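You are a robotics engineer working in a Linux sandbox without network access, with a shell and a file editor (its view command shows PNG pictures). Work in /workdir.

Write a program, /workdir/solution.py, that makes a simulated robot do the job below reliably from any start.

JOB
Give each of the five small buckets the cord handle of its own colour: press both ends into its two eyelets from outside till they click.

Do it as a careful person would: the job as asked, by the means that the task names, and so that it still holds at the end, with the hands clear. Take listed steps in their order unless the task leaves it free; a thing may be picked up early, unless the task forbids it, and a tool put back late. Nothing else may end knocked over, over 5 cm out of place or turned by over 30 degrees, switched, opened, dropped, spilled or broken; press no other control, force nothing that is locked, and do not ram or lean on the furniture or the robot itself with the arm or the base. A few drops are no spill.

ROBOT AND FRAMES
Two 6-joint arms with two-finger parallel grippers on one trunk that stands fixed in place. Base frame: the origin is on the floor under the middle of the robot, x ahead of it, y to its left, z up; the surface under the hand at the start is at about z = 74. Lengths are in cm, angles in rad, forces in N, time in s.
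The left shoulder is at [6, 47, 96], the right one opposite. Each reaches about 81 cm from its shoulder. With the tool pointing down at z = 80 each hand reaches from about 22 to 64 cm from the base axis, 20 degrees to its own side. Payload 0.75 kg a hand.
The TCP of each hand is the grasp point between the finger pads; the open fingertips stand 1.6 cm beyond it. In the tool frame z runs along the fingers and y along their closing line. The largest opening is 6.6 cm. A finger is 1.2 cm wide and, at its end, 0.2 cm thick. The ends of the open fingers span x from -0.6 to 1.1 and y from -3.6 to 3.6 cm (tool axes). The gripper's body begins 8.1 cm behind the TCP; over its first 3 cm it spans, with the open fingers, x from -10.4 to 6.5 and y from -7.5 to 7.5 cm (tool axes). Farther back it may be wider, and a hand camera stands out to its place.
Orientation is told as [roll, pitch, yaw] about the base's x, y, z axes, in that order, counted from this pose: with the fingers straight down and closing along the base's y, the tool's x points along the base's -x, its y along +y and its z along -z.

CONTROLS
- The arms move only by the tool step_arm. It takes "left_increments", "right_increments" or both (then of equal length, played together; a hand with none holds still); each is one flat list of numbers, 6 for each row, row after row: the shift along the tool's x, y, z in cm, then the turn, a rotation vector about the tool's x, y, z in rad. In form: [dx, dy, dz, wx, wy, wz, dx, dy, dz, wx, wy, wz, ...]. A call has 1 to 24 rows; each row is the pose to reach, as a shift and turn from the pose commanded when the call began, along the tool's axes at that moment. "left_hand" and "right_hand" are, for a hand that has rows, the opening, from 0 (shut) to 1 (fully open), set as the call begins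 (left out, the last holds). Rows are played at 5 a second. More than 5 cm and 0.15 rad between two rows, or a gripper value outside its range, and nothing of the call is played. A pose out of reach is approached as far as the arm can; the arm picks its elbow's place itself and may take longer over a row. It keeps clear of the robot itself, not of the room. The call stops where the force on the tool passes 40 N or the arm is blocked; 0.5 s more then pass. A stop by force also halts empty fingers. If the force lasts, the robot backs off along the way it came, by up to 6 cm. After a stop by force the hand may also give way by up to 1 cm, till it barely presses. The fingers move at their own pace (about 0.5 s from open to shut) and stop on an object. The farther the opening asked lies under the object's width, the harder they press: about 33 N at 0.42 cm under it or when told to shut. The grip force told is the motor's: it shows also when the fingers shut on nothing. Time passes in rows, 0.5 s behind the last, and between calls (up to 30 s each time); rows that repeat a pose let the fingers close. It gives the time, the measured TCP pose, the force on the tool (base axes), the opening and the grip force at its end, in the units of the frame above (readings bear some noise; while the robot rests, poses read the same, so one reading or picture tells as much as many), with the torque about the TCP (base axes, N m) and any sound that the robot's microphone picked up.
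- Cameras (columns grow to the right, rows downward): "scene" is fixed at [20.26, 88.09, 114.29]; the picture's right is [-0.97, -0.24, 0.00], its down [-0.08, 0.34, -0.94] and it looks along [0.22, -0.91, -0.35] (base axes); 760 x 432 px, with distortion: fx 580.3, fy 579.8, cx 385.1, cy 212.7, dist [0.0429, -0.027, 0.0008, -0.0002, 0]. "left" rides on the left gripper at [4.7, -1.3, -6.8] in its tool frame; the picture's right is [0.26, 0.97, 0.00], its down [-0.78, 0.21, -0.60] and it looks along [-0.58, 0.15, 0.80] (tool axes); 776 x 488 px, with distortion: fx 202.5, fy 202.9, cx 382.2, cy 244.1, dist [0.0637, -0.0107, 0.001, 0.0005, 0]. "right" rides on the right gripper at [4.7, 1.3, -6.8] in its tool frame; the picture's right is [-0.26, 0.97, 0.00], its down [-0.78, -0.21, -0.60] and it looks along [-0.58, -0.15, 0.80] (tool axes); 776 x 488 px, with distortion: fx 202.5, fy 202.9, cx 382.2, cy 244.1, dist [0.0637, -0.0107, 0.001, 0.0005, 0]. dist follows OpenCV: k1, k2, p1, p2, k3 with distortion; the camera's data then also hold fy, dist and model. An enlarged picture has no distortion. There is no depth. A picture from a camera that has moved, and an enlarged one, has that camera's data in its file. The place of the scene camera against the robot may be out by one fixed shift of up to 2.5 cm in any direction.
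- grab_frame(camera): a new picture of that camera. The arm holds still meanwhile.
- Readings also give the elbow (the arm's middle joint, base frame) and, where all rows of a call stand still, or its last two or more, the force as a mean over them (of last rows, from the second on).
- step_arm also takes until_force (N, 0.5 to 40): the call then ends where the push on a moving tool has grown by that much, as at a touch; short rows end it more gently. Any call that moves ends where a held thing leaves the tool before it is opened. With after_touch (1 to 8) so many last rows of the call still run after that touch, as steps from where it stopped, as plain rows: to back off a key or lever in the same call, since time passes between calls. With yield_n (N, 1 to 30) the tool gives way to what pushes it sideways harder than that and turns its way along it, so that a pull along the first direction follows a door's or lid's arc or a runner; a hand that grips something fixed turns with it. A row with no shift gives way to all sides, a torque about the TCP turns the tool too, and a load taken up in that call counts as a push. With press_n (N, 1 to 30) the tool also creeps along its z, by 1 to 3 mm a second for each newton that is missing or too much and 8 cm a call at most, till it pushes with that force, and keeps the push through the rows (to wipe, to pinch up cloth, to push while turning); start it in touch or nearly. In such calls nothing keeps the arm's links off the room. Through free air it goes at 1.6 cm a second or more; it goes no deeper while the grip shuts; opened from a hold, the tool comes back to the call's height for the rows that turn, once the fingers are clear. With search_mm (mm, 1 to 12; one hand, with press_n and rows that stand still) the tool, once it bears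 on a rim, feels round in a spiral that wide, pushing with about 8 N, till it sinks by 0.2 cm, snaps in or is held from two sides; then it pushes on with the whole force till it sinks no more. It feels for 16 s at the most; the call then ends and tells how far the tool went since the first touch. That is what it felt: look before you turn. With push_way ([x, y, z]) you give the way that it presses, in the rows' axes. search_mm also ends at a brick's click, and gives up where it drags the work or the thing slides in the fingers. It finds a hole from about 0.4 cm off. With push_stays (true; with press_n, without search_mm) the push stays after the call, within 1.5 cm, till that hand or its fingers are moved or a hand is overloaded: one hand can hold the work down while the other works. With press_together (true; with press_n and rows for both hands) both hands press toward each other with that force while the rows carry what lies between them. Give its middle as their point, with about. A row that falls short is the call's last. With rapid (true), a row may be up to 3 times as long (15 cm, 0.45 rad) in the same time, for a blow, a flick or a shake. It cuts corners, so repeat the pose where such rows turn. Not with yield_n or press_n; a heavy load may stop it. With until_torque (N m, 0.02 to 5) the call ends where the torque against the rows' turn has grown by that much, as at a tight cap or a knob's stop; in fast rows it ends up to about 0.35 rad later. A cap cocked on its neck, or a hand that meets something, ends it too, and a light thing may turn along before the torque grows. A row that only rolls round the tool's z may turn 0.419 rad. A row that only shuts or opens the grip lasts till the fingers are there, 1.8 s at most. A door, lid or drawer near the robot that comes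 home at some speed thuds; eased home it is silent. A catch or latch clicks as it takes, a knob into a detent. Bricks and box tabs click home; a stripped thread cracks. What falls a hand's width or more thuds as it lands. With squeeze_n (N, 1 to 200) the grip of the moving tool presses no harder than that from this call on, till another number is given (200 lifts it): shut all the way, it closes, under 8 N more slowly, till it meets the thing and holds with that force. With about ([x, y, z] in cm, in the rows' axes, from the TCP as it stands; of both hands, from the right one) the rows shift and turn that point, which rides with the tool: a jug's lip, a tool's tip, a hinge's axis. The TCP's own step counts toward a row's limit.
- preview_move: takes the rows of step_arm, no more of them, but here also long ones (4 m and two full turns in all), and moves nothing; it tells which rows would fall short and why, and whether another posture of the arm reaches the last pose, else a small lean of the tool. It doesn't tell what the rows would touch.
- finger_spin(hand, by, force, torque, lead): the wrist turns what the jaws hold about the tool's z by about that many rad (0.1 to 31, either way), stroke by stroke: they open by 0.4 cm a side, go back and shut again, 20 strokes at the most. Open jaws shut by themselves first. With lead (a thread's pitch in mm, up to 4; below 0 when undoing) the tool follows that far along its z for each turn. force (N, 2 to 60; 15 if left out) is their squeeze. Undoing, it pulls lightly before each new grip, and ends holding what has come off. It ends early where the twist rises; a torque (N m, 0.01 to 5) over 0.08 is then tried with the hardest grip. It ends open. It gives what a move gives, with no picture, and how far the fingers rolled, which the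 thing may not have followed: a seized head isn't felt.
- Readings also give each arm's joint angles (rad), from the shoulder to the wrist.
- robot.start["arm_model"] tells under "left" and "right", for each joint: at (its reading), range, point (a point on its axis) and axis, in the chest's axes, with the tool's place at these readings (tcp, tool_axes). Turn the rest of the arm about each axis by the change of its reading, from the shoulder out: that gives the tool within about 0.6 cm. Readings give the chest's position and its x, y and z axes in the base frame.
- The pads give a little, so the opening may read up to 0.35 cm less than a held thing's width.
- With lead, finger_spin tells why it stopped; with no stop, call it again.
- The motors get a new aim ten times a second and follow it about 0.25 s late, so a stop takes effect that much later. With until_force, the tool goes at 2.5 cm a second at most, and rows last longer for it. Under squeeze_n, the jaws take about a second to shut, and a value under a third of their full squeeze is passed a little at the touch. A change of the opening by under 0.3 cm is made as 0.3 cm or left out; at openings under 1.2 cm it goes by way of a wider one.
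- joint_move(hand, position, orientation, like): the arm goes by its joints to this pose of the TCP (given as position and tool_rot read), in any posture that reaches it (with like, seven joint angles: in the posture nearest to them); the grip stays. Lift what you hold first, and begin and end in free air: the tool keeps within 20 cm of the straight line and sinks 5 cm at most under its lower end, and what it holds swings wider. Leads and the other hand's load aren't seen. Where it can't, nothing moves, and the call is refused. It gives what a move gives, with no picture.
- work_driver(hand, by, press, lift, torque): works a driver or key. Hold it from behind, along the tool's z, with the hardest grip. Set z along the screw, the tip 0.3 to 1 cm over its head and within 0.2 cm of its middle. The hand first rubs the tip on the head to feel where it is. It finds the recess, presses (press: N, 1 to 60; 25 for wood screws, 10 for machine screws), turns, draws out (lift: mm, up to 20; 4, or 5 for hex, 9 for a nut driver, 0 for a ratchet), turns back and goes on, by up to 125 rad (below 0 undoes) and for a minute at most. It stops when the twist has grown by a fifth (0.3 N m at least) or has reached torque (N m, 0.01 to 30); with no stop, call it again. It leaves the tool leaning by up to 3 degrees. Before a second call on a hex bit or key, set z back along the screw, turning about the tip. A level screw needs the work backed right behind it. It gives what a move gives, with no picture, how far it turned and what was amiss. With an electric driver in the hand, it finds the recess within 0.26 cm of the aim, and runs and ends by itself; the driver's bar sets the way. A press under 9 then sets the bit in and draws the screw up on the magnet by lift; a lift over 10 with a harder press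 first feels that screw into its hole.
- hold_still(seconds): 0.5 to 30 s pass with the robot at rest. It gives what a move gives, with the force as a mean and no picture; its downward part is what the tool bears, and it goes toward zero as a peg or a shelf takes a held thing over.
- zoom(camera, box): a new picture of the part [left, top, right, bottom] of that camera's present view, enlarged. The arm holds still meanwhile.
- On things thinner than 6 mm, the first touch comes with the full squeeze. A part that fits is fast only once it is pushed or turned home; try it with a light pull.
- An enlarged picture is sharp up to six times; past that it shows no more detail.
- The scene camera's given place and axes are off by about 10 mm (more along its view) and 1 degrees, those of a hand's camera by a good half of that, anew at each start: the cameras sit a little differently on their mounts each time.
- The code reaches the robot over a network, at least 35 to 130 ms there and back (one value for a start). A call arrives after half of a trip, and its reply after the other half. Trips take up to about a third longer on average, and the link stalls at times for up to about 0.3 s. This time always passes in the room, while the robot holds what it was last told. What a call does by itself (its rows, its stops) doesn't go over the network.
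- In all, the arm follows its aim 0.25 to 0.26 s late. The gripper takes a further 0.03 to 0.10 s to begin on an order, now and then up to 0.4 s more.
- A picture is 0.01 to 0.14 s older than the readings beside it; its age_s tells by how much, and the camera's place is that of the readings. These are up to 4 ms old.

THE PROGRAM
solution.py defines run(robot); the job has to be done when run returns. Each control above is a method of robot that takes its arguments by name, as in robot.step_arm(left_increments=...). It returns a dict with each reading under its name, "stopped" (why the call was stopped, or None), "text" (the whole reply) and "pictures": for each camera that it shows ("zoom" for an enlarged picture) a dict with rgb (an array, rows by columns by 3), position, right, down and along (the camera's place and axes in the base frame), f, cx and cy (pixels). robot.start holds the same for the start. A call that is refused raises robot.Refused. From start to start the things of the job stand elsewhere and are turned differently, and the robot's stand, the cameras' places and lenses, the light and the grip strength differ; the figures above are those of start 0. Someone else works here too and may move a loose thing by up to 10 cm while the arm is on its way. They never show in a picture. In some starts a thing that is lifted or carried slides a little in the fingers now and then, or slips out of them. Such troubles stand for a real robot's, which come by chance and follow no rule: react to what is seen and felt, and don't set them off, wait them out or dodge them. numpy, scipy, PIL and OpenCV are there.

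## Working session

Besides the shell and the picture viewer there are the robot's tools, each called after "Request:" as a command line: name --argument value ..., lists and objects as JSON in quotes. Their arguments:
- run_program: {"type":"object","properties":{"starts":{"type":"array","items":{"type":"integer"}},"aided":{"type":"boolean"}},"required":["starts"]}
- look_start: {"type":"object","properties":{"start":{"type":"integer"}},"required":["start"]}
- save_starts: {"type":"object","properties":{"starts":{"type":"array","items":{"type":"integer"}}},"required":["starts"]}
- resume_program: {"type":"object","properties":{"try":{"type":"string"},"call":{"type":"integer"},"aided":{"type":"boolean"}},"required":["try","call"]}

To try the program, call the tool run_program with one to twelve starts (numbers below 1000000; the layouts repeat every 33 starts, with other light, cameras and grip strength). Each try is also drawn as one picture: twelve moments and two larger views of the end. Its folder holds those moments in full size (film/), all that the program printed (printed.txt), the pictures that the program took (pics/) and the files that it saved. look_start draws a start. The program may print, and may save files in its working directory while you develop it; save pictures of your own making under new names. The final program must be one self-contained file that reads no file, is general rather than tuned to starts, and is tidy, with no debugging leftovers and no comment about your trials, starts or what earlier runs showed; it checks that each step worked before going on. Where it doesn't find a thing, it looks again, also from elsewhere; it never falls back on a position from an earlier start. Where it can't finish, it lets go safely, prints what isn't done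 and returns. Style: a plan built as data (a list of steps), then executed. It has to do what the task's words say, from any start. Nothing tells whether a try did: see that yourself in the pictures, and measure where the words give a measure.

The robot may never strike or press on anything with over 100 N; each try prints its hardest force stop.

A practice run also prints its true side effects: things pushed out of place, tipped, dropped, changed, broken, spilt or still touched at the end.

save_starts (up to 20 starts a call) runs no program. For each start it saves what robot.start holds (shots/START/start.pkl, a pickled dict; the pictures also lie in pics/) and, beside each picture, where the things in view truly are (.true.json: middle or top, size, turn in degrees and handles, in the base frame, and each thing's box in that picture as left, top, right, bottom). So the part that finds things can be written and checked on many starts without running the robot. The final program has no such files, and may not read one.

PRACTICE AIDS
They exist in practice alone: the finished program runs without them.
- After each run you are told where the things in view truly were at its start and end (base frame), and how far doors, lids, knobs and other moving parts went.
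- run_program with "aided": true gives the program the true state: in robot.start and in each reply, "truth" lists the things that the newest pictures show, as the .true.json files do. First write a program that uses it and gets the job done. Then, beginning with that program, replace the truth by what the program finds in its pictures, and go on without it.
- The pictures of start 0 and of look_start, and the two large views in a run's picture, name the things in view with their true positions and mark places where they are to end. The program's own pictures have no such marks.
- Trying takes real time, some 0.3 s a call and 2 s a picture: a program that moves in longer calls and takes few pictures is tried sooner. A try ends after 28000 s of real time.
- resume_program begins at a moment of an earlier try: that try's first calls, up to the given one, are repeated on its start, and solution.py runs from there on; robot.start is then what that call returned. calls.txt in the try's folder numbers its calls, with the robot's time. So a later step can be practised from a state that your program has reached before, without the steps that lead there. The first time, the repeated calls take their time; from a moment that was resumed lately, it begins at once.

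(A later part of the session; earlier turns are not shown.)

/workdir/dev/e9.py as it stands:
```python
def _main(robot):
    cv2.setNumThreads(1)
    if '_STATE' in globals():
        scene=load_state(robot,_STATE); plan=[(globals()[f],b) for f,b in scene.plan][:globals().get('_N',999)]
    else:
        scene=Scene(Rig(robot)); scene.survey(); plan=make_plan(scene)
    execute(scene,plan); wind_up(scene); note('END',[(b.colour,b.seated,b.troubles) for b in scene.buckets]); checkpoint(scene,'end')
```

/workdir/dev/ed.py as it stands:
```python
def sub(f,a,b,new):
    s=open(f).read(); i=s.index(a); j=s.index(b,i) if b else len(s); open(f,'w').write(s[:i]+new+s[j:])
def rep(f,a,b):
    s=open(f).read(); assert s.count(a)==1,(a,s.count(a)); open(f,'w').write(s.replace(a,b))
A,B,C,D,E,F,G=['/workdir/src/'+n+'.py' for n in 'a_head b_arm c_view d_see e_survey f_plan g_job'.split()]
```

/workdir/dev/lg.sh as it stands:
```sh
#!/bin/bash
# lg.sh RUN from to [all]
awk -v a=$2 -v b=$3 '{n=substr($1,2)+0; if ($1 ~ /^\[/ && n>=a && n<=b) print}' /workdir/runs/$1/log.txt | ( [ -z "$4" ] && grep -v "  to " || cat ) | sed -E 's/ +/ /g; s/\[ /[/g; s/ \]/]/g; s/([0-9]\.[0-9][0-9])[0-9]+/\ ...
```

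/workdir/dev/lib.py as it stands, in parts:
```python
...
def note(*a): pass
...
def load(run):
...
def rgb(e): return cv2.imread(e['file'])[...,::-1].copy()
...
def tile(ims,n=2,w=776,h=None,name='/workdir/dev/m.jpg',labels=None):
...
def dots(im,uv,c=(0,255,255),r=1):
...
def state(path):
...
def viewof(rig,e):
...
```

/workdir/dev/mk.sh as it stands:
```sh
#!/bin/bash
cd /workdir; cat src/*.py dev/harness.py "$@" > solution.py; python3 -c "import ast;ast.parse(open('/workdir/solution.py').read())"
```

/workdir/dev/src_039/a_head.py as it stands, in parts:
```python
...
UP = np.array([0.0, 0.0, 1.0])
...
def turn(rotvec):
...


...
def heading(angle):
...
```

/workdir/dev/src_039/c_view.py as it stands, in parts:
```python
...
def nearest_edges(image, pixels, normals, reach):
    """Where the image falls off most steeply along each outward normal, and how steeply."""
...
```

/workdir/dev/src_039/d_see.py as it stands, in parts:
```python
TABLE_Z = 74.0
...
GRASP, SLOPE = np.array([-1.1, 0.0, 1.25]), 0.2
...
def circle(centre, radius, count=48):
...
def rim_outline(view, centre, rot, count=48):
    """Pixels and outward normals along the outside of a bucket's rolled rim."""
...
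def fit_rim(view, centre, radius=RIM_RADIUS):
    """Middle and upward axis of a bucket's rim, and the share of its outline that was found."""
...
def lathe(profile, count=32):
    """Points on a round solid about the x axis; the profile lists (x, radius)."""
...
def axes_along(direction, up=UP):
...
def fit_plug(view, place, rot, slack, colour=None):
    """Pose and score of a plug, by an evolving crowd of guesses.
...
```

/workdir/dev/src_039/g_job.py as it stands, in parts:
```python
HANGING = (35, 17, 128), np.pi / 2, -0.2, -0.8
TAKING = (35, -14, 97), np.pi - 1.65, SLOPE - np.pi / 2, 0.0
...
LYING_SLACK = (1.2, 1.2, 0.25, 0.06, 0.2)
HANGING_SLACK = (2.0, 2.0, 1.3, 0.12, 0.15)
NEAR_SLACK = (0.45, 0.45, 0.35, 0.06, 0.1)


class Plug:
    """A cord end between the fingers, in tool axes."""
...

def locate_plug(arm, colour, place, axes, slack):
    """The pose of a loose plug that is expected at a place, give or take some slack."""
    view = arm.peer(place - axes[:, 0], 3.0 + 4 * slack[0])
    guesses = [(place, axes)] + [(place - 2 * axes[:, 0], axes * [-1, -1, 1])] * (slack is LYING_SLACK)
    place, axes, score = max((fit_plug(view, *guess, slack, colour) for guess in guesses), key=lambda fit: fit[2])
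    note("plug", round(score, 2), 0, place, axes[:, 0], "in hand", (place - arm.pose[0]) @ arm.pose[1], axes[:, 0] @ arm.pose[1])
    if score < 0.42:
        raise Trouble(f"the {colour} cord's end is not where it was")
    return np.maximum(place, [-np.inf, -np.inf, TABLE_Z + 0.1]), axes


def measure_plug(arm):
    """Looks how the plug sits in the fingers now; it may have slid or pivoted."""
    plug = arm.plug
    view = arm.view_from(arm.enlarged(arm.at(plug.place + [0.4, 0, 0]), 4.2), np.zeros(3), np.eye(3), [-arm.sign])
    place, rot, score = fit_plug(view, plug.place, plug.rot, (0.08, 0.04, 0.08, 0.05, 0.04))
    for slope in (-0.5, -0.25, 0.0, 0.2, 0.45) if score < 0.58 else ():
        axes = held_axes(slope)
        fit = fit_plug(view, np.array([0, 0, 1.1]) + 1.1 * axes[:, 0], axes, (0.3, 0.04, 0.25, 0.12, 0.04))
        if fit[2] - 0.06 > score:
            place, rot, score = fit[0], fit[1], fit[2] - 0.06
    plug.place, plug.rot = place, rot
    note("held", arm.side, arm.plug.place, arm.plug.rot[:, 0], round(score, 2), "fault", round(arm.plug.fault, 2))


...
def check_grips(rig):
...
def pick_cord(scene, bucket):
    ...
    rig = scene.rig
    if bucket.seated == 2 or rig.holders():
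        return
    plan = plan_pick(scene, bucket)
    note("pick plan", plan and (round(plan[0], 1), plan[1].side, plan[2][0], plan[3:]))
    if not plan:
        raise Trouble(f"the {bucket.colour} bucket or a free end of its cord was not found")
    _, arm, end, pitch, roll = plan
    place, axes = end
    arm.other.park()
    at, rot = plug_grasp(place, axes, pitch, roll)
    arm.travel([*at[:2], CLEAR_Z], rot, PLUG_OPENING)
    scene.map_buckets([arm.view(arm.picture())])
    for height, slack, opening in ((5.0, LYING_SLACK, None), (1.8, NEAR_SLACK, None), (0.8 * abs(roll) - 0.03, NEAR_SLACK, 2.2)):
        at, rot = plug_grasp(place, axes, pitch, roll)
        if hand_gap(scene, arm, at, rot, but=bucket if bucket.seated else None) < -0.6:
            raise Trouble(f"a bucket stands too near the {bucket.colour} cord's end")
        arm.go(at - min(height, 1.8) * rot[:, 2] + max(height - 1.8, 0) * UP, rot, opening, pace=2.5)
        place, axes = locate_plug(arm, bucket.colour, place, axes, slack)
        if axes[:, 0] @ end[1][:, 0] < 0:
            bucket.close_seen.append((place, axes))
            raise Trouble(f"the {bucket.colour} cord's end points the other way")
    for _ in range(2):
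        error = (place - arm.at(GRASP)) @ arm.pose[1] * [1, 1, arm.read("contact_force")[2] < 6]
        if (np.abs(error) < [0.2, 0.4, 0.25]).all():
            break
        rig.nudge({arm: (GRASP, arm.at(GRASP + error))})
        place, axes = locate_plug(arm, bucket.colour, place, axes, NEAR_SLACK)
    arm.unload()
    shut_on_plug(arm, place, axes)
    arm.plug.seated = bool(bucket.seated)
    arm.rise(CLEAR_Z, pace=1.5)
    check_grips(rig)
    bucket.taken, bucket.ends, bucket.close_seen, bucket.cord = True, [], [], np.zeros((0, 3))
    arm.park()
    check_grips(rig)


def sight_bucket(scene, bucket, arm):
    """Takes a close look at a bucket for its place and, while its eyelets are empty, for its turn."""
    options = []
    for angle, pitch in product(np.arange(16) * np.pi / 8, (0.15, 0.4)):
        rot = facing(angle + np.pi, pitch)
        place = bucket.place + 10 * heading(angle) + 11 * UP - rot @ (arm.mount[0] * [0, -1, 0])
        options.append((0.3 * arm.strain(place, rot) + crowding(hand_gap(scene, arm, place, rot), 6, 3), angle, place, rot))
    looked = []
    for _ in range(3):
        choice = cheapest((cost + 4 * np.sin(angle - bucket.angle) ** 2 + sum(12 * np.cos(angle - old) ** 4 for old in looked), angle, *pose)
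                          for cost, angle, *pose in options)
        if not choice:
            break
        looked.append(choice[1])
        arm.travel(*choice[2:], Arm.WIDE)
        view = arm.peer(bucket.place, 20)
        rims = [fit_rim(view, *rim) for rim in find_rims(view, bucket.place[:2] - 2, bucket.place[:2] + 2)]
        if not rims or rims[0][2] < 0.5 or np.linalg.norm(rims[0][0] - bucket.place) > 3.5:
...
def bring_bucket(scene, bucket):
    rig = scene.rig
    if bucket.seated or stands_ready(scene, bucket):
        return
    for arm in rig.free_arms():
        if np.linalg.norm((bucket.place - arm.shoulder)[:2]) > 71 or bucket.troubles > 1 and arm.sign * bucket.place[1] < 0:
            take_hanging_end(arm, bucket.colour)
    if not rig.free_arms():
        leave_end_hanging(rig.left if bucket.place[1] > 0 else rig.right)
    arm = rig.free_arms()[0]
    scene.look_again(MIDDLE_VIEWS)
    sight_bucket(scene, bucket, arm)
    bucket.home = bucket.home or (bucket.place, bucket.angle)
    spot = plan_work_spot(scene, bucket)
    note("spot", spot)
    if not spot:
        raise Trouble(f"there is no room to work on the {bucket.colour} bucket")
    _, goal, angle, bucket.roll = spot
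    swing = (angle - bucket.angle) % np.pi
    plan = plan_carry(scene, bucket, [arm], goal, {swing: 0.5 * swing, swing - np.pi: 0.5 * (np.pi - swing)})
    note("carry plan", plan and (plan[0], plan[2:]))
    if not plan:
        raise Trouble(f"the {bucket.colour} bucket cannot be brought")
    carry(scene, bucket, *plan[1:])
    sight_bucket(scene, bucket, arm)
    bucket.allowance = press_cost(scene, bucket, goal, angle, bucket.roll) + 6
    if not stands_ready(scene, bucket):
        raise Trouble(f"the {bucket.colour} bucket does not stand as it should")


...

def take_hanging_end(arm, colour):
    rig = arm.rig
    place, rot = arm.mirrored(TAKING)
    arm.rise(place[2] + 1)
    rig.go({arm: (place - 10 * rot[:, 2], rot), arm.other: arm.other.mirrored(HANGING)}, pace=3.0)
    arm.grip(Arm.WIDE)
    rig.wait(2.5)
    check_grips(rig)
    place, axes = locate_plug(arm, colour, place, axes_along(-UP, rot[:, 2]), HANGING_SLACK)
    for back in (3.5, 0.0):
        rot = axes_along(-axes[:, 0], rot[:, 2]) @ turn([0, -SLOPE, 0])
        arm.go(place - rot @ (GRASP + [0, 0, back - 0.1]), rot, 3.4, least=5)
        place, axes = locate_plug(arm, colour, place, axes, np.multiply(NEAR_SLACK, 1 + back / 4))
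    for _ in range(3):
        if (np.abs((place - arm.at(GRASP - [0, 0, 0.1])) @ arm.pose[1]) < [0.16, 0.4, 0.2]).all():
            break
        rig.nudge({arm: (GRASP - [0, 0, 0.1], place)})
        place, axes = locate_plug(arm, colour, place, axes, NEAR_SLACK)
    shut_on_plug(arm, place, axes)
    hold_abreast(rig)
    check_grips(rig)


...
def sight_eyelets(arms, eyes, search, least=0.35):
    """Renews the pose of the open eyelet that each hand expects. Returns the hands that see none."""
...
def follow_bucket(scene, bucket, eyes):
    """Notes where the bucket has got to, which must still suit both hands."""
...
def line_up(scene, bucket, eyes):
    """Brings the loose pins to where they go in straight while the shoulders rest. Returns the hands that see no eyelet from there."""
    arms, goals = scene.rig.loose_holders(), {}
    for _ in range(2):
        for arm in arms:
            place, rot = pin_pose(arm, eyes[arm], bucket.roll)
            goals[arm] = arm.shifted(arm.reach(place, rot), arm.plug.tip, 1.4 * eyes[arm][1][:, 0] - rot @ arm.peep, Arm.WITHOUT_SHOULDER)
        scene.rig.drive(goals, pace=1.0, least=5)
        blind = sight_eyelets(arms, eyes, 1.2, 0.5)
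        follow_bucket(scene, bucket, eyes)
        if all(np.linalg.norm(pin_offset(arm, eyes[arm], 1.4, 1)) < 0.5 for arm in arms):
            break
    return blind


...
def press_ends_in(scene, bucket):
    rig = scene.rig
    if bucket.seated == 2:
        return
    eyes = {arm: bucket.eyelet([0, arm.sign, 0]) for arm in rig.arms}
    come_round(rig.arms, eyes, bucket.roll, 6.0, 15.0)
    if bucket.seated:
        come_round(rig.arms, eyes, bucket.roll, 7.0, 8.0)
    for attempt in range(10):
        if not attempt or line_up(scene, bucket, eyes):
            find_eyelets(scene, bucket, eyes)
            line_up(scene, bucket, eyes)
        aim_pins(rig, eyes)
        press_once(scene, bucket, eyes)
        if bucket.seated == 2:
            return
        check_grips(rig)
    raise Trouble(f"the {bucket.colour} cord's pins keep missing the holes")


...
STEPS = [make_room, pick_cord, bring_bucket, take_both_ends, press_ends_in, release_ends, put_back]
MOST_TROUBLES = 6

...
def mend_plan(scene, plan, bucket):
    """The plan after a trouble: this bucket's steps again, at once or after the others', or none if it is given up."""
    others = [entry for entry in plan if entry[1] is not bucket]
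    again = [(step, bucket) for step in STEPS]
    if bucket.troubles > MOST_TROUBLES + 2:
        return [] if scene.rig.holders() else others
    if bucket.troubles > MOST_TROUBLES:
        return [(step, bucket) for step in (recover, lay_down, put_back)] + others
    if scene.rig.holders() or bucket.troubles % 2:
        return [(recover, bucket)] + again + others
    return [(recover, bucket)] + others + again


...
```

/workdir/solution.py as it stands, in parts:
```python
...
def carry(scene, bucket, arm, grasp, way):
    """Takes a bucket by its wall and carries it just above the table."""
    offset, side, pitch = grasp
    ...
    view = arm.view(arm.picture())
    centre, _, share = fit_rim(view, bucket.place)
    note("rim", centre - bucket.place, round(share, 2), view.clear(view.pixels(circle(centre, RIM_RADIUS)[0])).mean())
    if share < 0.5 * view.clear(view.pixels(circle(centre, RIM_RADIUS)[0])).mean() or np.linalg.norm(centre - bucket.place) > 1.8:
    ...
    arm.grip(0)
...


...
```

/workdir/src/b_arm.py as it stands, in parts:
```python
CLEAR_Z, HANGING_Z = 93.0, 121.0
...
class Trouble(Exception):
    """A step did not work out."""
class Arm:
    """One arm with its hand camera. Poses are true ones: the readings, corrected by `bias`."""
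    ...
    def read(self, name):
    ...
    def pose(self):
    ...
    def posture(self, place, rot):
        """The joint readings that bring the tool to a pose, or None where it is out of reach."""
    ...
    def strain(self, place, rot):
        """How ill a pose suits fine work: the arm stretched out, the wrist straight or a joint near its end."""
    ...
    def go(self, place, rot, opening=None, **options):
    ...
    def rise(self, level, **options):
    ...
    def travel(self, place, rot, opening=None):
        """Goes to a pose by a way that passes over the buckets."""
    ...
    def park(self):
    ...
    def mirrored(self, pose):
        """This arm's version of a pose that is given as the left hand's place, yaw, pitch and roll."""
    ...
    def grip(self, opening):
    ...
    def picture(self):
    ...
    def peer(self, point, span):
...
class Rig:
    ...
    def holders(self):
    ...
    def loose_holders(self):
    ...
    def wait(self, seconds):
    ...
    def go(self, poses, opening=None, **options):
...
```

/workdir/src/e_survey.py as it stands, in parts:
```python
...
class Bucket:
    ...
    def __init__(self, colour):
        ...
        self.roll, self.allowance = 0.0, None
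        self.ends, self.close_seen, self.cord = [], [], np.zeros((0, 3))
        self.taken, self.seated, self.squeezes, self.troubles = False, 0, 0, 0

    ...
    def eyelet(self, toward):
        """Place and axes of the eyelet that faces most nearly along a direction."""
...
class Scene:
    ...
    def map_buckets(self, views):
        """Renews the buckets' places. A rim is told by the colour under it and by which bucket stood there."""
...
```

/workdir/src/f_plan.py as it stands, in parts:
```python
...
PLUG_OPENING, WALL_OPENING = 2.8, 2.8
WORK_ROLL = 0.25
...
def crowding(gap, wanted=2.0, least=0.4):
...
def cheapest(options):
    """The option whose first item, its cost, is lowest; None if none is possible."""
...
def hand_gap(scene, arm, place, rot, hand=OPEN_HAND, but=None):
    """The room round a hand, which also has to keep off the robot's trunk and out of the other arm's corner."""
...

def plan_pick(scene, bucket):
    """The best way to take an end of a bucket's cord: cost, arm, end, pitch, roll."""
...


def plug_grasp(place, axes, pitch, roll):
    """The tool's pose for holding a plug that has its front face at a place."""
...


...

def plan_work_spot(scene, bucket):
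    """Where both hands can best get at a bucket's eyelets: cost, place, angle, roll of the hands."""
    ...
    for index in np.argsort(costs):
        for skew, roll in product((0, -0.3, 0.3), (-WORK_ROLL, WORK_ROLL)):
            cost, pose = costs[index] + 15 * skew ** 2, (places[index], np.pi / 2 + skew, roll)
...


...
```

View /workdir/dev/m.jpg

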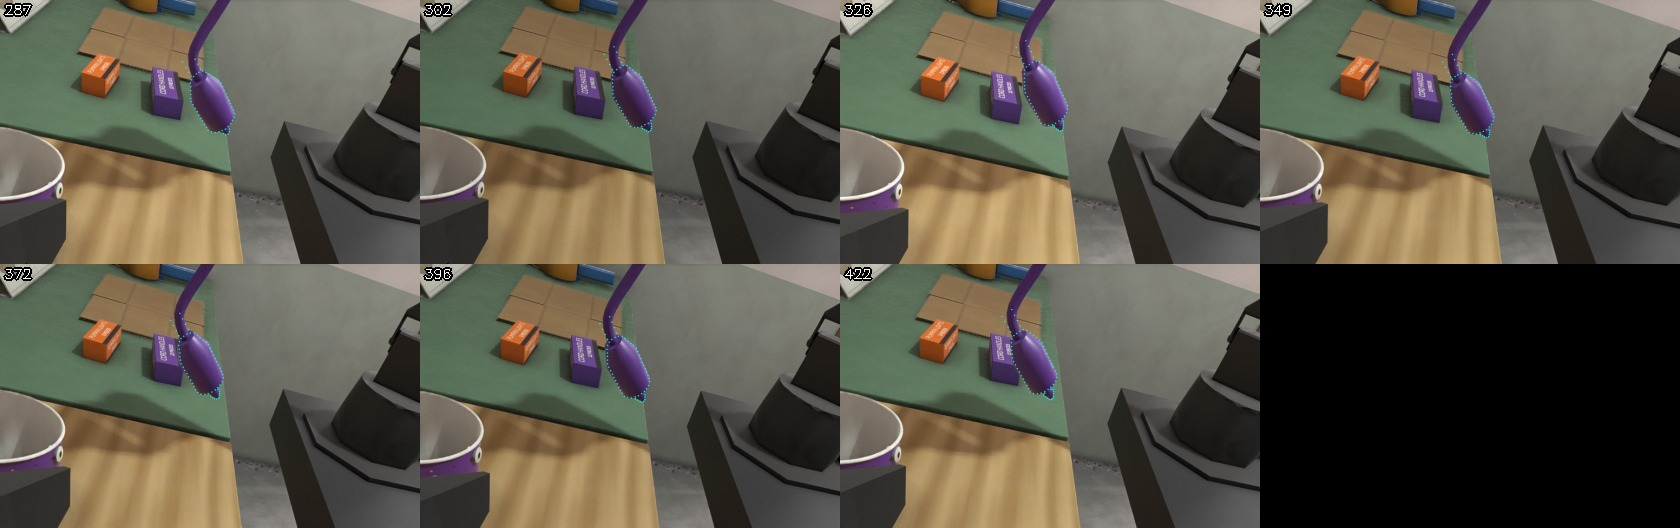

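```bash
cd /workdir/dev && cat > t4.py <<'E'
from lib import *
S=state('039_start147/[0-9][0-9]_*take_both*.state'); rig=S.rig
print([ (b.colour,b.place) for b in S.buckets])
arm=rig.left
place,rot0=arm.mirrored(TAKING)
print('nominal',arm.strain(place-rot0@GRASP,rot0),arm.posture(place-rot0@GRASP,rot0))
for tilt in (0,0.35,0.7,1.0):
  out=[]
  for a in np.arange(8)*np.pi/4:
    d=np.sin(tilt)*heading(a)-np.cos(tilt)*UP
    opts=[]
    for spin,slope in product((0,-.4,.4,-.8,.8),(SLOPE,SLOPE-.1,SLOPE+.1)):
        rot=axes_along(-d,rot0[:,2])@turn([spin,0,0])@turn([0,-slope,0]); at=place-rot@GRASP
        opts.append((arm.strain(at,rot)+crowding(hand_gap(S,arm,at-3.5*rot[:,2],rot))+8*abs(spin)+40*abs(slope-SLOPE),spin,round(slope,1)))
    b=cheapest(opts); out.append(b and (round(float(b[0]),1),)+b[1:])
  print(tilt,out)
E
OMP_NUM_THREADS=1 python3 t4.py
```

```text
[('green', array([50.064, 39.269, 84.55 ])), ('yellow', array([ 59.017, -13.511,  84.55 ])), ('orange', array([34.457,  6.867, 84.55 ])), ('purple', array([ 51.446, -31.248,  84.55 ])), ('black', array([55.079, 22.552, 84.55 ]))]
nominal 0.0 [0.907 0.686 1.325 1.824 0.72  1.144]
0 [(0.0, 0, 0.2), (0.0, 0, 0.2), (0.0, 0, 0.2), (0.0, 0, 0.2), (0.0, 0, 0.2), (0.0, 0, 0.2), (0.0, 0, 0.2), (0.0, 0, 0.2)]
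0.35 [(0.0, 0, 0.2), (0.3, 0, 0.2), (0.6, 0, 0.2), (0.3, 0, 0.2), (0.0, 0, 0.2), (0.3, 0, 0.2), (4.0, 0, 0.3), (0.0, 0, 0.2)]
0.7 [(0.2, 0, 0.2), (1.1, 0, 0.2), (10.6, 0, 0.1), (7.0, 0, 0.1), (0.0, 0, 0.2), (2.6, 0, 0.2), (6.4, 0.8, 0.2), (0.1, 0, 0.2)]
1.0 [(1.1, 0, 0.2), (1.0, 0, 0.2), None, None, (0.0, 0, 0.2), (4.0, 0, 0.3), (3.4, 0.4, 0.2), (2.3, 0, 0.2)]
```

```bash
cd /workdir/dev && cat > p2.py <<'E'
from ed import *
# C
sub(F,'def plan_pick(scene, bucket):','def plug_grasp(','''def plan_grasp(scene, bucket, end, arm):
    """The best way for a hand to take a cord end from above: cost, pitch, roll."""
    options = []
    for pitch, roll in product((SLOPE, 0.1, 0.3), (0, -0.15, 0.15, -0.3, 0.3, -0.42, 0.42)):
        place, rot = plug_grasp(*end, pitch, roll)
        cost = arm.strain(place, rot) + 0.1 * sum(arm.strain([*place[:2], level], rot) for level in np.linspace(CLEAR_Z, place[2] + 5, 3))
        cost += crowding(hand_gap(scene, arm, place, rot, but=bucket if bucket.seated else None))
        options.append((cost + 10 * abs(pitch - SLOPE) + 25 * roll ** 2, pitch, roll))
    return cheapest(options)


def plan_pick(scene, bucket):
    """The best end of a bucket's cord to take: cost, arm, end, pitch, roll."""
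    if bucket.place is None:
        return None
    options, ends = [], bucket.ends
    if bucket.seated:
        place, axes = bucket.eyelet(heading(bucket.angle))
        ends = [(place, axes * [-1, -1, 1])]
    strange = np.vstack([other.cord for other in scene.buckets if other is not bucket])
    for end, arm in product(ends, scene.rig.arms):
        local = (strange - end[0]) @ end[1] + [1.0, 0, 0]
        clutter = min(12.0, 0.2 * np.sum((np.abs(local) < [1.3, 1.9, 3.0]).all(1)))
        handover = np.clip(arm.sign * bucket.place[1], 0, 8)
        failures = sum(np.linalg.norm(place - end[0]) < 2.5 for place in bucket.tried)
        grasp = plan_grasp(scene, bucket, end, arm)
        if grasp:
            options.append((grasp[0] + clutter + handover + 10 * failures, arm, end, *grasp[1:]))
    return cheapest(options)


def plan_hanging_grasp(scene, arm, place, axes, toward):
    """The best way for a hand that comes along a direction to take a hanging plug: cost, tool axes."""
    options = []
    for spin, slope in product((0, -0.4, 0.4, -0.8, 0.8), (SLOPE, 0.1, 0.3)):
        rot = axes_along(-axes[:, 0], toward) @ turn([spin, 0, 0]) @ turn([0, -slope, 0])
        cost = arm.strain(place - rot @ GRASP, rot) + crowding(hand_gap(scene, arm, place - rot @ GRASP, rot), least=-1.0)
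        options.append((cost + 8 * abs(spin) + 40 * abs(slope - SLOPE), rot))
    return cheapest(options)


''')
rep(E,"self.ends, self.close_seen, self.cord = [], [], np.zeros((0, 3))","self.ends, self.close_seen, self.tried, self.cord = [], [], [], np.zeros((0, 3))")
# D
sub(G,'def locate_plug(','def measure_plug(','''def locate_plug(arm, colour, place, axes, slack, turns=(), sure=1.0):
    """The pose of a loose plug that is expected at a place, give or take some slack; unless that fit is sure, other turns are tried."""
    middle = place - axes[:, 0]
    view = arm.peer(middle, 3.0 + 4 * slack[0])
    fits = [fit_plug(view, place, axes, slack, colour)]
    for guess in (axes @ turn(rotvec) for rotvec in turns if fits[0][2] < sure):
        fits.append(fit_plug(view, middle + guess[:, 0], guess, slack, colour))
    place, axes, score = max(fits, key=lambda fit: fit[2])
    note("plug", round(score, 2), len(fits), place, axes[:, 0], "in hand", (place - arm.pose[0]) @ arm.pose[1], axes[:, 0] @ arm.pose[1])
    if score < 0.45:
        raise Trouble(f"the {colour} cord's end is not where it was")
    return np.maximum(place, [-np.inf, -np.inf, TABLE_Z + 0.1]), axes


''')
rep(G,"NEAR_SLACK = (0.45, 0.45, 0.35, 0.06, 0.1)\n","NEAR_SLACK = (0.45, 0.45, 0.35, 0.06, 0.1)\nREVERSED = [(0, 0, np.pi)]\nKINKED = np.vstack([lathe([(0, 0.4)], 6), lathe([(0, 0.8)], 10)])\n")
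sub(G,'''    place, axes = end
    arm.other.park()''','''    for _ in range(2):
        error = (place''','''    place, axes = end
    bucket.tried.append(place)
    arm.other.park()
    at, rot = plug_grasp(place, axes, pitch, roll)
    arm.travel([*at[:2], CLEAR_Z], rot, PLUG_OPENING)
    scene.map_buckets([arm.view(arm.picture())])
    for stage, (slack, turns, opening) in enumerate([(LYING_SLACK, REVERSED, None), (NEAR_SLACK, (), None), (NEAR_SLACK, (), 2.2)]):
        at, rot = plug_grasp(place, axes, pitch, roll)
        if hand_gap(scene, arm, at, rot, but=bucket if bucket.seated else None) < -0.4:
            raise Trouble(f"there is no room for the hand at the {bucket.colour} cord's end")
        arm.go(at - (1.8, 1.8, 0.8 * abs(roll) - 0.03)[stage] * rot[:, 2] + (3.2, 0, 0)[stage] * UP, rot, opening, pace=2.5)
        place, axes = locate_plug(arm, bucket.colour, place, axes, slack, turns)
        if not stage:
            bucket.close_seen.append((place, axes))
            if axes[:, 0] @ end[1][:, 0] < 0:
                raise Trouble(f"the {bucket.colour} cord's end points the other way")
            pitch, roll = (plan_grasp(scene, bucket, (place, axes), arm) or plan)[-2:]
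''')
rep(G,"bucket.taken, bucket.ends, bucket.close_seen, bucket.cord = True, [], [], np.zeros((0, 3))","bucket.taken, bucket.ends, bucket.close_seen, bucket.tried, bucket.cord = True, [], [], [], np.zeros((0, 3))")
sub(G,'def take_hanging_end(','''    for _ in range(3):
        if (np.abs((place - arm.at(GRASP - [0, 0, 0.1]))''','''def take_hanging_end(scene, arm, colour):
    """One hand holds the cord up high, and this one takes the plug that dangles from it."""
    rig = scene.rig
    place, level = arm.mirrored(TAKING)
    arm.rise(place[2] + 1)
    rig.go({arm: (place - 10 * level[:, 2], level), arm.other: arm.other.mirrored(HANGING)}, pace=3.0)
    arm.grip(Arm.WIDE)
    rig.wait(2.5)
    check_grips(rig)
    place, axes = locate_plug(arm, colour, place, axes_along(-UP, level[:, 2]), HANGING_SLACK, KINKED, 0.6)
    for back in (3.5, 0.0):
        grasp = plan_hanging_grasp(scene, arm, place, axes, level[:, 2])
        if not grasp:
            raise Trouble(f"the {colour} cord's end hangs too crooked to be taken")
        arm.go(place - grasp[1] @ (GRASP + [0, 0, back - 0.1]), grasp[1], 3.4, least=5)
        place, axes = locate_plug(arm, colour, place, axes, np.multiply(NEAR_SLACK, 1 + back / 4), 0.7 * KINKED[:6], 0.55)
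''')
s=open(G).read().replace("take_hanging_end(arm, bucket.colour)","take_hanging_end(scene, arm, bucket.colour)"); open(G,'w').write(s)
# E
rep(F,'def plan_work_spot(scene, bucket):','def plan_work_spot(scene, bucket, rolls=(-WORK_ROLL, WORK_ROLL)):')
rep(F,'product((0, -0.3, 0.3), (-WORK_ROLL, WORK_ROLL))','product((0, -0.3, 0.3), rolls)')
rep(G,'''    eyes = {arm: bucket.eyelet([0, arm.sign, 0]) for arm in rig.arms}
''','''    loose = rig.loose_holders()[0]
    spot = bucket.seated and plan_work_spot(scene, bucket, [loose.sign * WORK_ROLL])
    if spot:
        bucket.place, bucket.angle, bucket.roll = spot[1], spot[2] - np.pi * (loose is rig.left), spot[3]
    eyes = {arm: bucket.eyelet([0, arm.sign, 0]) for arm in rig.arms}
''')
# F
rep(G,'''        blind = sight_eyelets(arms, eyes, 1.2, 0.5)
        follow_bucket(scene, bucket, eyes)
        if all(''','''        blind = sight_eyelets(arms, eyes, 1.2, 0.58)
        follow_bucket(scene, bucket, eyes)
        if blind or all(''')
# H
rep(G,"MOST_TROUBLES = 6","MOST_TROUBLES = 9")
rep(G,'''    if scene.rig.holders() or bucket.troubles % 2:
''','''    if scene.rig.holders() and not bucket.seated and bucket.troubles % 4 == 0:
        return [(step, bucket) for step in (recover, lay_down, recover)] + again + others
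    if scene.rig.holders() or bucket.troubles % 2:
''')
E
python3 p2.py; grep -hE "^\[[0-9]+\] eyelet" ../runs/039*/log.txt | sed -E 's/.*\] ([0-9]+) ([-0-9.]+) rel.*/\2/' | sort -n | awk '{a[NR]=$1} END{for(i=1;i<=40;i++) printf "%s ", a[int(NR*i/40)]; print NR}'
cat > t5.py <<'E'
from lib import *
run='039_start137'; d=load(run); S=state(run+'/5[0-9][0-9]_purple_recover*.state'); b=S.buckets[3]
e=[e for e in d['pics'] if e['i']==559][0]; v,a=viewof(S.rig,e)
px,n=rim_outline(v,b.place,np.eye(3)); ed,st=nearest_edges(v.white,px,n,12); print(st.round(1)); print(((ed-px)*n).sum(1).round())
c,ax,sh=fit_rim(v,b.place); print(c-b.place,ax,sh)
im=rgb(e); dots(im,px); dots(im,ed,(255,0,0)); tile([im],1,900)
E
OMP_NUM_THREADS=1 python3 t5.py
```

```text
0.17 0.22 0.3 0.43 0.6 0.66 0.69 0.72 0.75 0.77 0.79 0.8 0.82 0.84 0.85 0.86 0.88 0.89 0.9 0.91 0.92 0.93 0.93 0.94 0.94 0.95 0.96 0.96 0.97 0.97 0.98 0.99 0.99 1.0 1.0 1.01 1.01 1.01 1.01 1.02 784
[4.2 4.5 4.4 4.9 4.2 4.  3.6 2.7 3.9 3.  1.  0.2 0.2 0.1 0.1 0.8 1.  1.4 1.2 1.2 3.2 3.6 3.7 3.7 3.9 3.6 3.2 3.  1.9 1.8 1.5 0.5 0.7 0.9 2.8 1.4 0.2 0.5 0.3 0.3 0.4 1.9 2.2 1.5 3.3 2.2 1.7 2.9]
[  2.   1.   1.  -0.  -1.  -2.  -4.   5.  -8. -11. -12.  -7.  10.   0. -12.   7.  11.   8.   4.   4. -12. -10.  -8.  -6.  -4.  -3.  -2.  -0.   6.   8.  12.   3.   4.   4.   4.   4.  -7.  -5.   5.
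  -1.   5. -10.  -3.   3.   3.   2.   2.   2.]
[-0.1    0.142  0.266] [0.019 0.091 0.996] 0.20833333333333334
```

View /workdir/dev/m.jpg

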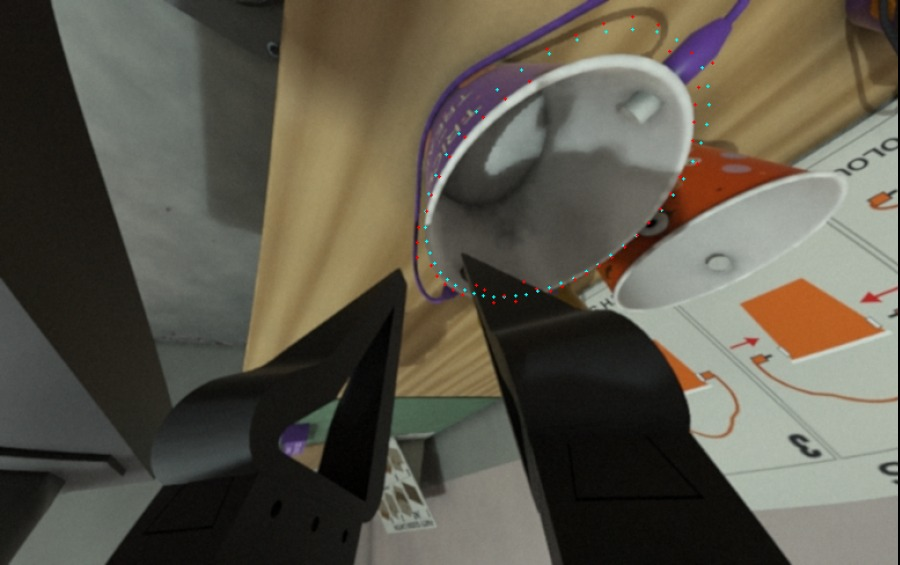

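```bash
cd /workdir/dev && cat >> t5.py <<'E'
for s in [np.zeros(3),*circle(0,1.0,6)[0]]:
    c,ax,sh=fit_rim(v,b.place+s); print(s,c-b.place,ax,round(sh,2))
E
OMP_NUM_THREADS=1 python3 t5.py | tail -7; ./lg.sh 039_start137 545 562
```

```text
[0. 0. 0.] [-0.1    0.142  0.266] [0.019 0.091 0.996] 0.21
[1. 0. 0.] [ 1.037 -0.207 -0.097] [0.054 0.083 0.995] 0.27
[0.5   0.866 0.   ] [-0.824 -0.012  1.577] [0.165 0.046 0.985] 0.29
[-0.5    0.866  0.   ] [-0.264  0.369  0.333] [0.014 0.136 0.991] 0.25
[-1.  0.  0.] [-0.572 -0.027  0.027] [-0.076  0.056  0.996] 0.31
[-0.5   -0.866  0.   ] [ 0.205 -0.471 -0.068] [-0.003 -0.005  1.   ] 0.62
[ 0.5   -0.866  0.   ] [ 0.233 -0.466 -0.071] [-0.005 -0.     1.   ] 0.65
[554] back plan [0. 0. 0.] 2.17, 'right', 2.45, 1, 0.25, [[32.5 , -13. , 84.55], 0.0, [52.70, -34.31, 84.55], 1.50]
[556] sight purple [36.83 0.20 84.51] [0.01 0.00 1.] 1.0 eye 0.29 -1.66
[559] rim [-0.1 0.14 0.26] 0.21 0.75
[559] TROUBLE purple put_back the purple bucket is not where it was
[559] STATE purple_recover cpu 97 t 800.2
```

```bash
cd /workdir/dev && cat > p3.py <<'E'
from ed import *
rep(G,'''    centre, _, share = fit_rim(view, bucket.place)
''','''    centre, _, share = max((fit_rim(view, guess) for guess in [bucket.place, *circle(bucket.place, 0.9, 6)[0]]), key=lambda rim: rim[2])
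''')
E
python3 p3.py; cd ..; dev/mk.sh dev/e9.py; python3 -m pyflakes solution.py 2>&1 | head
```

```text
python3.13: No module named pyflakes
```

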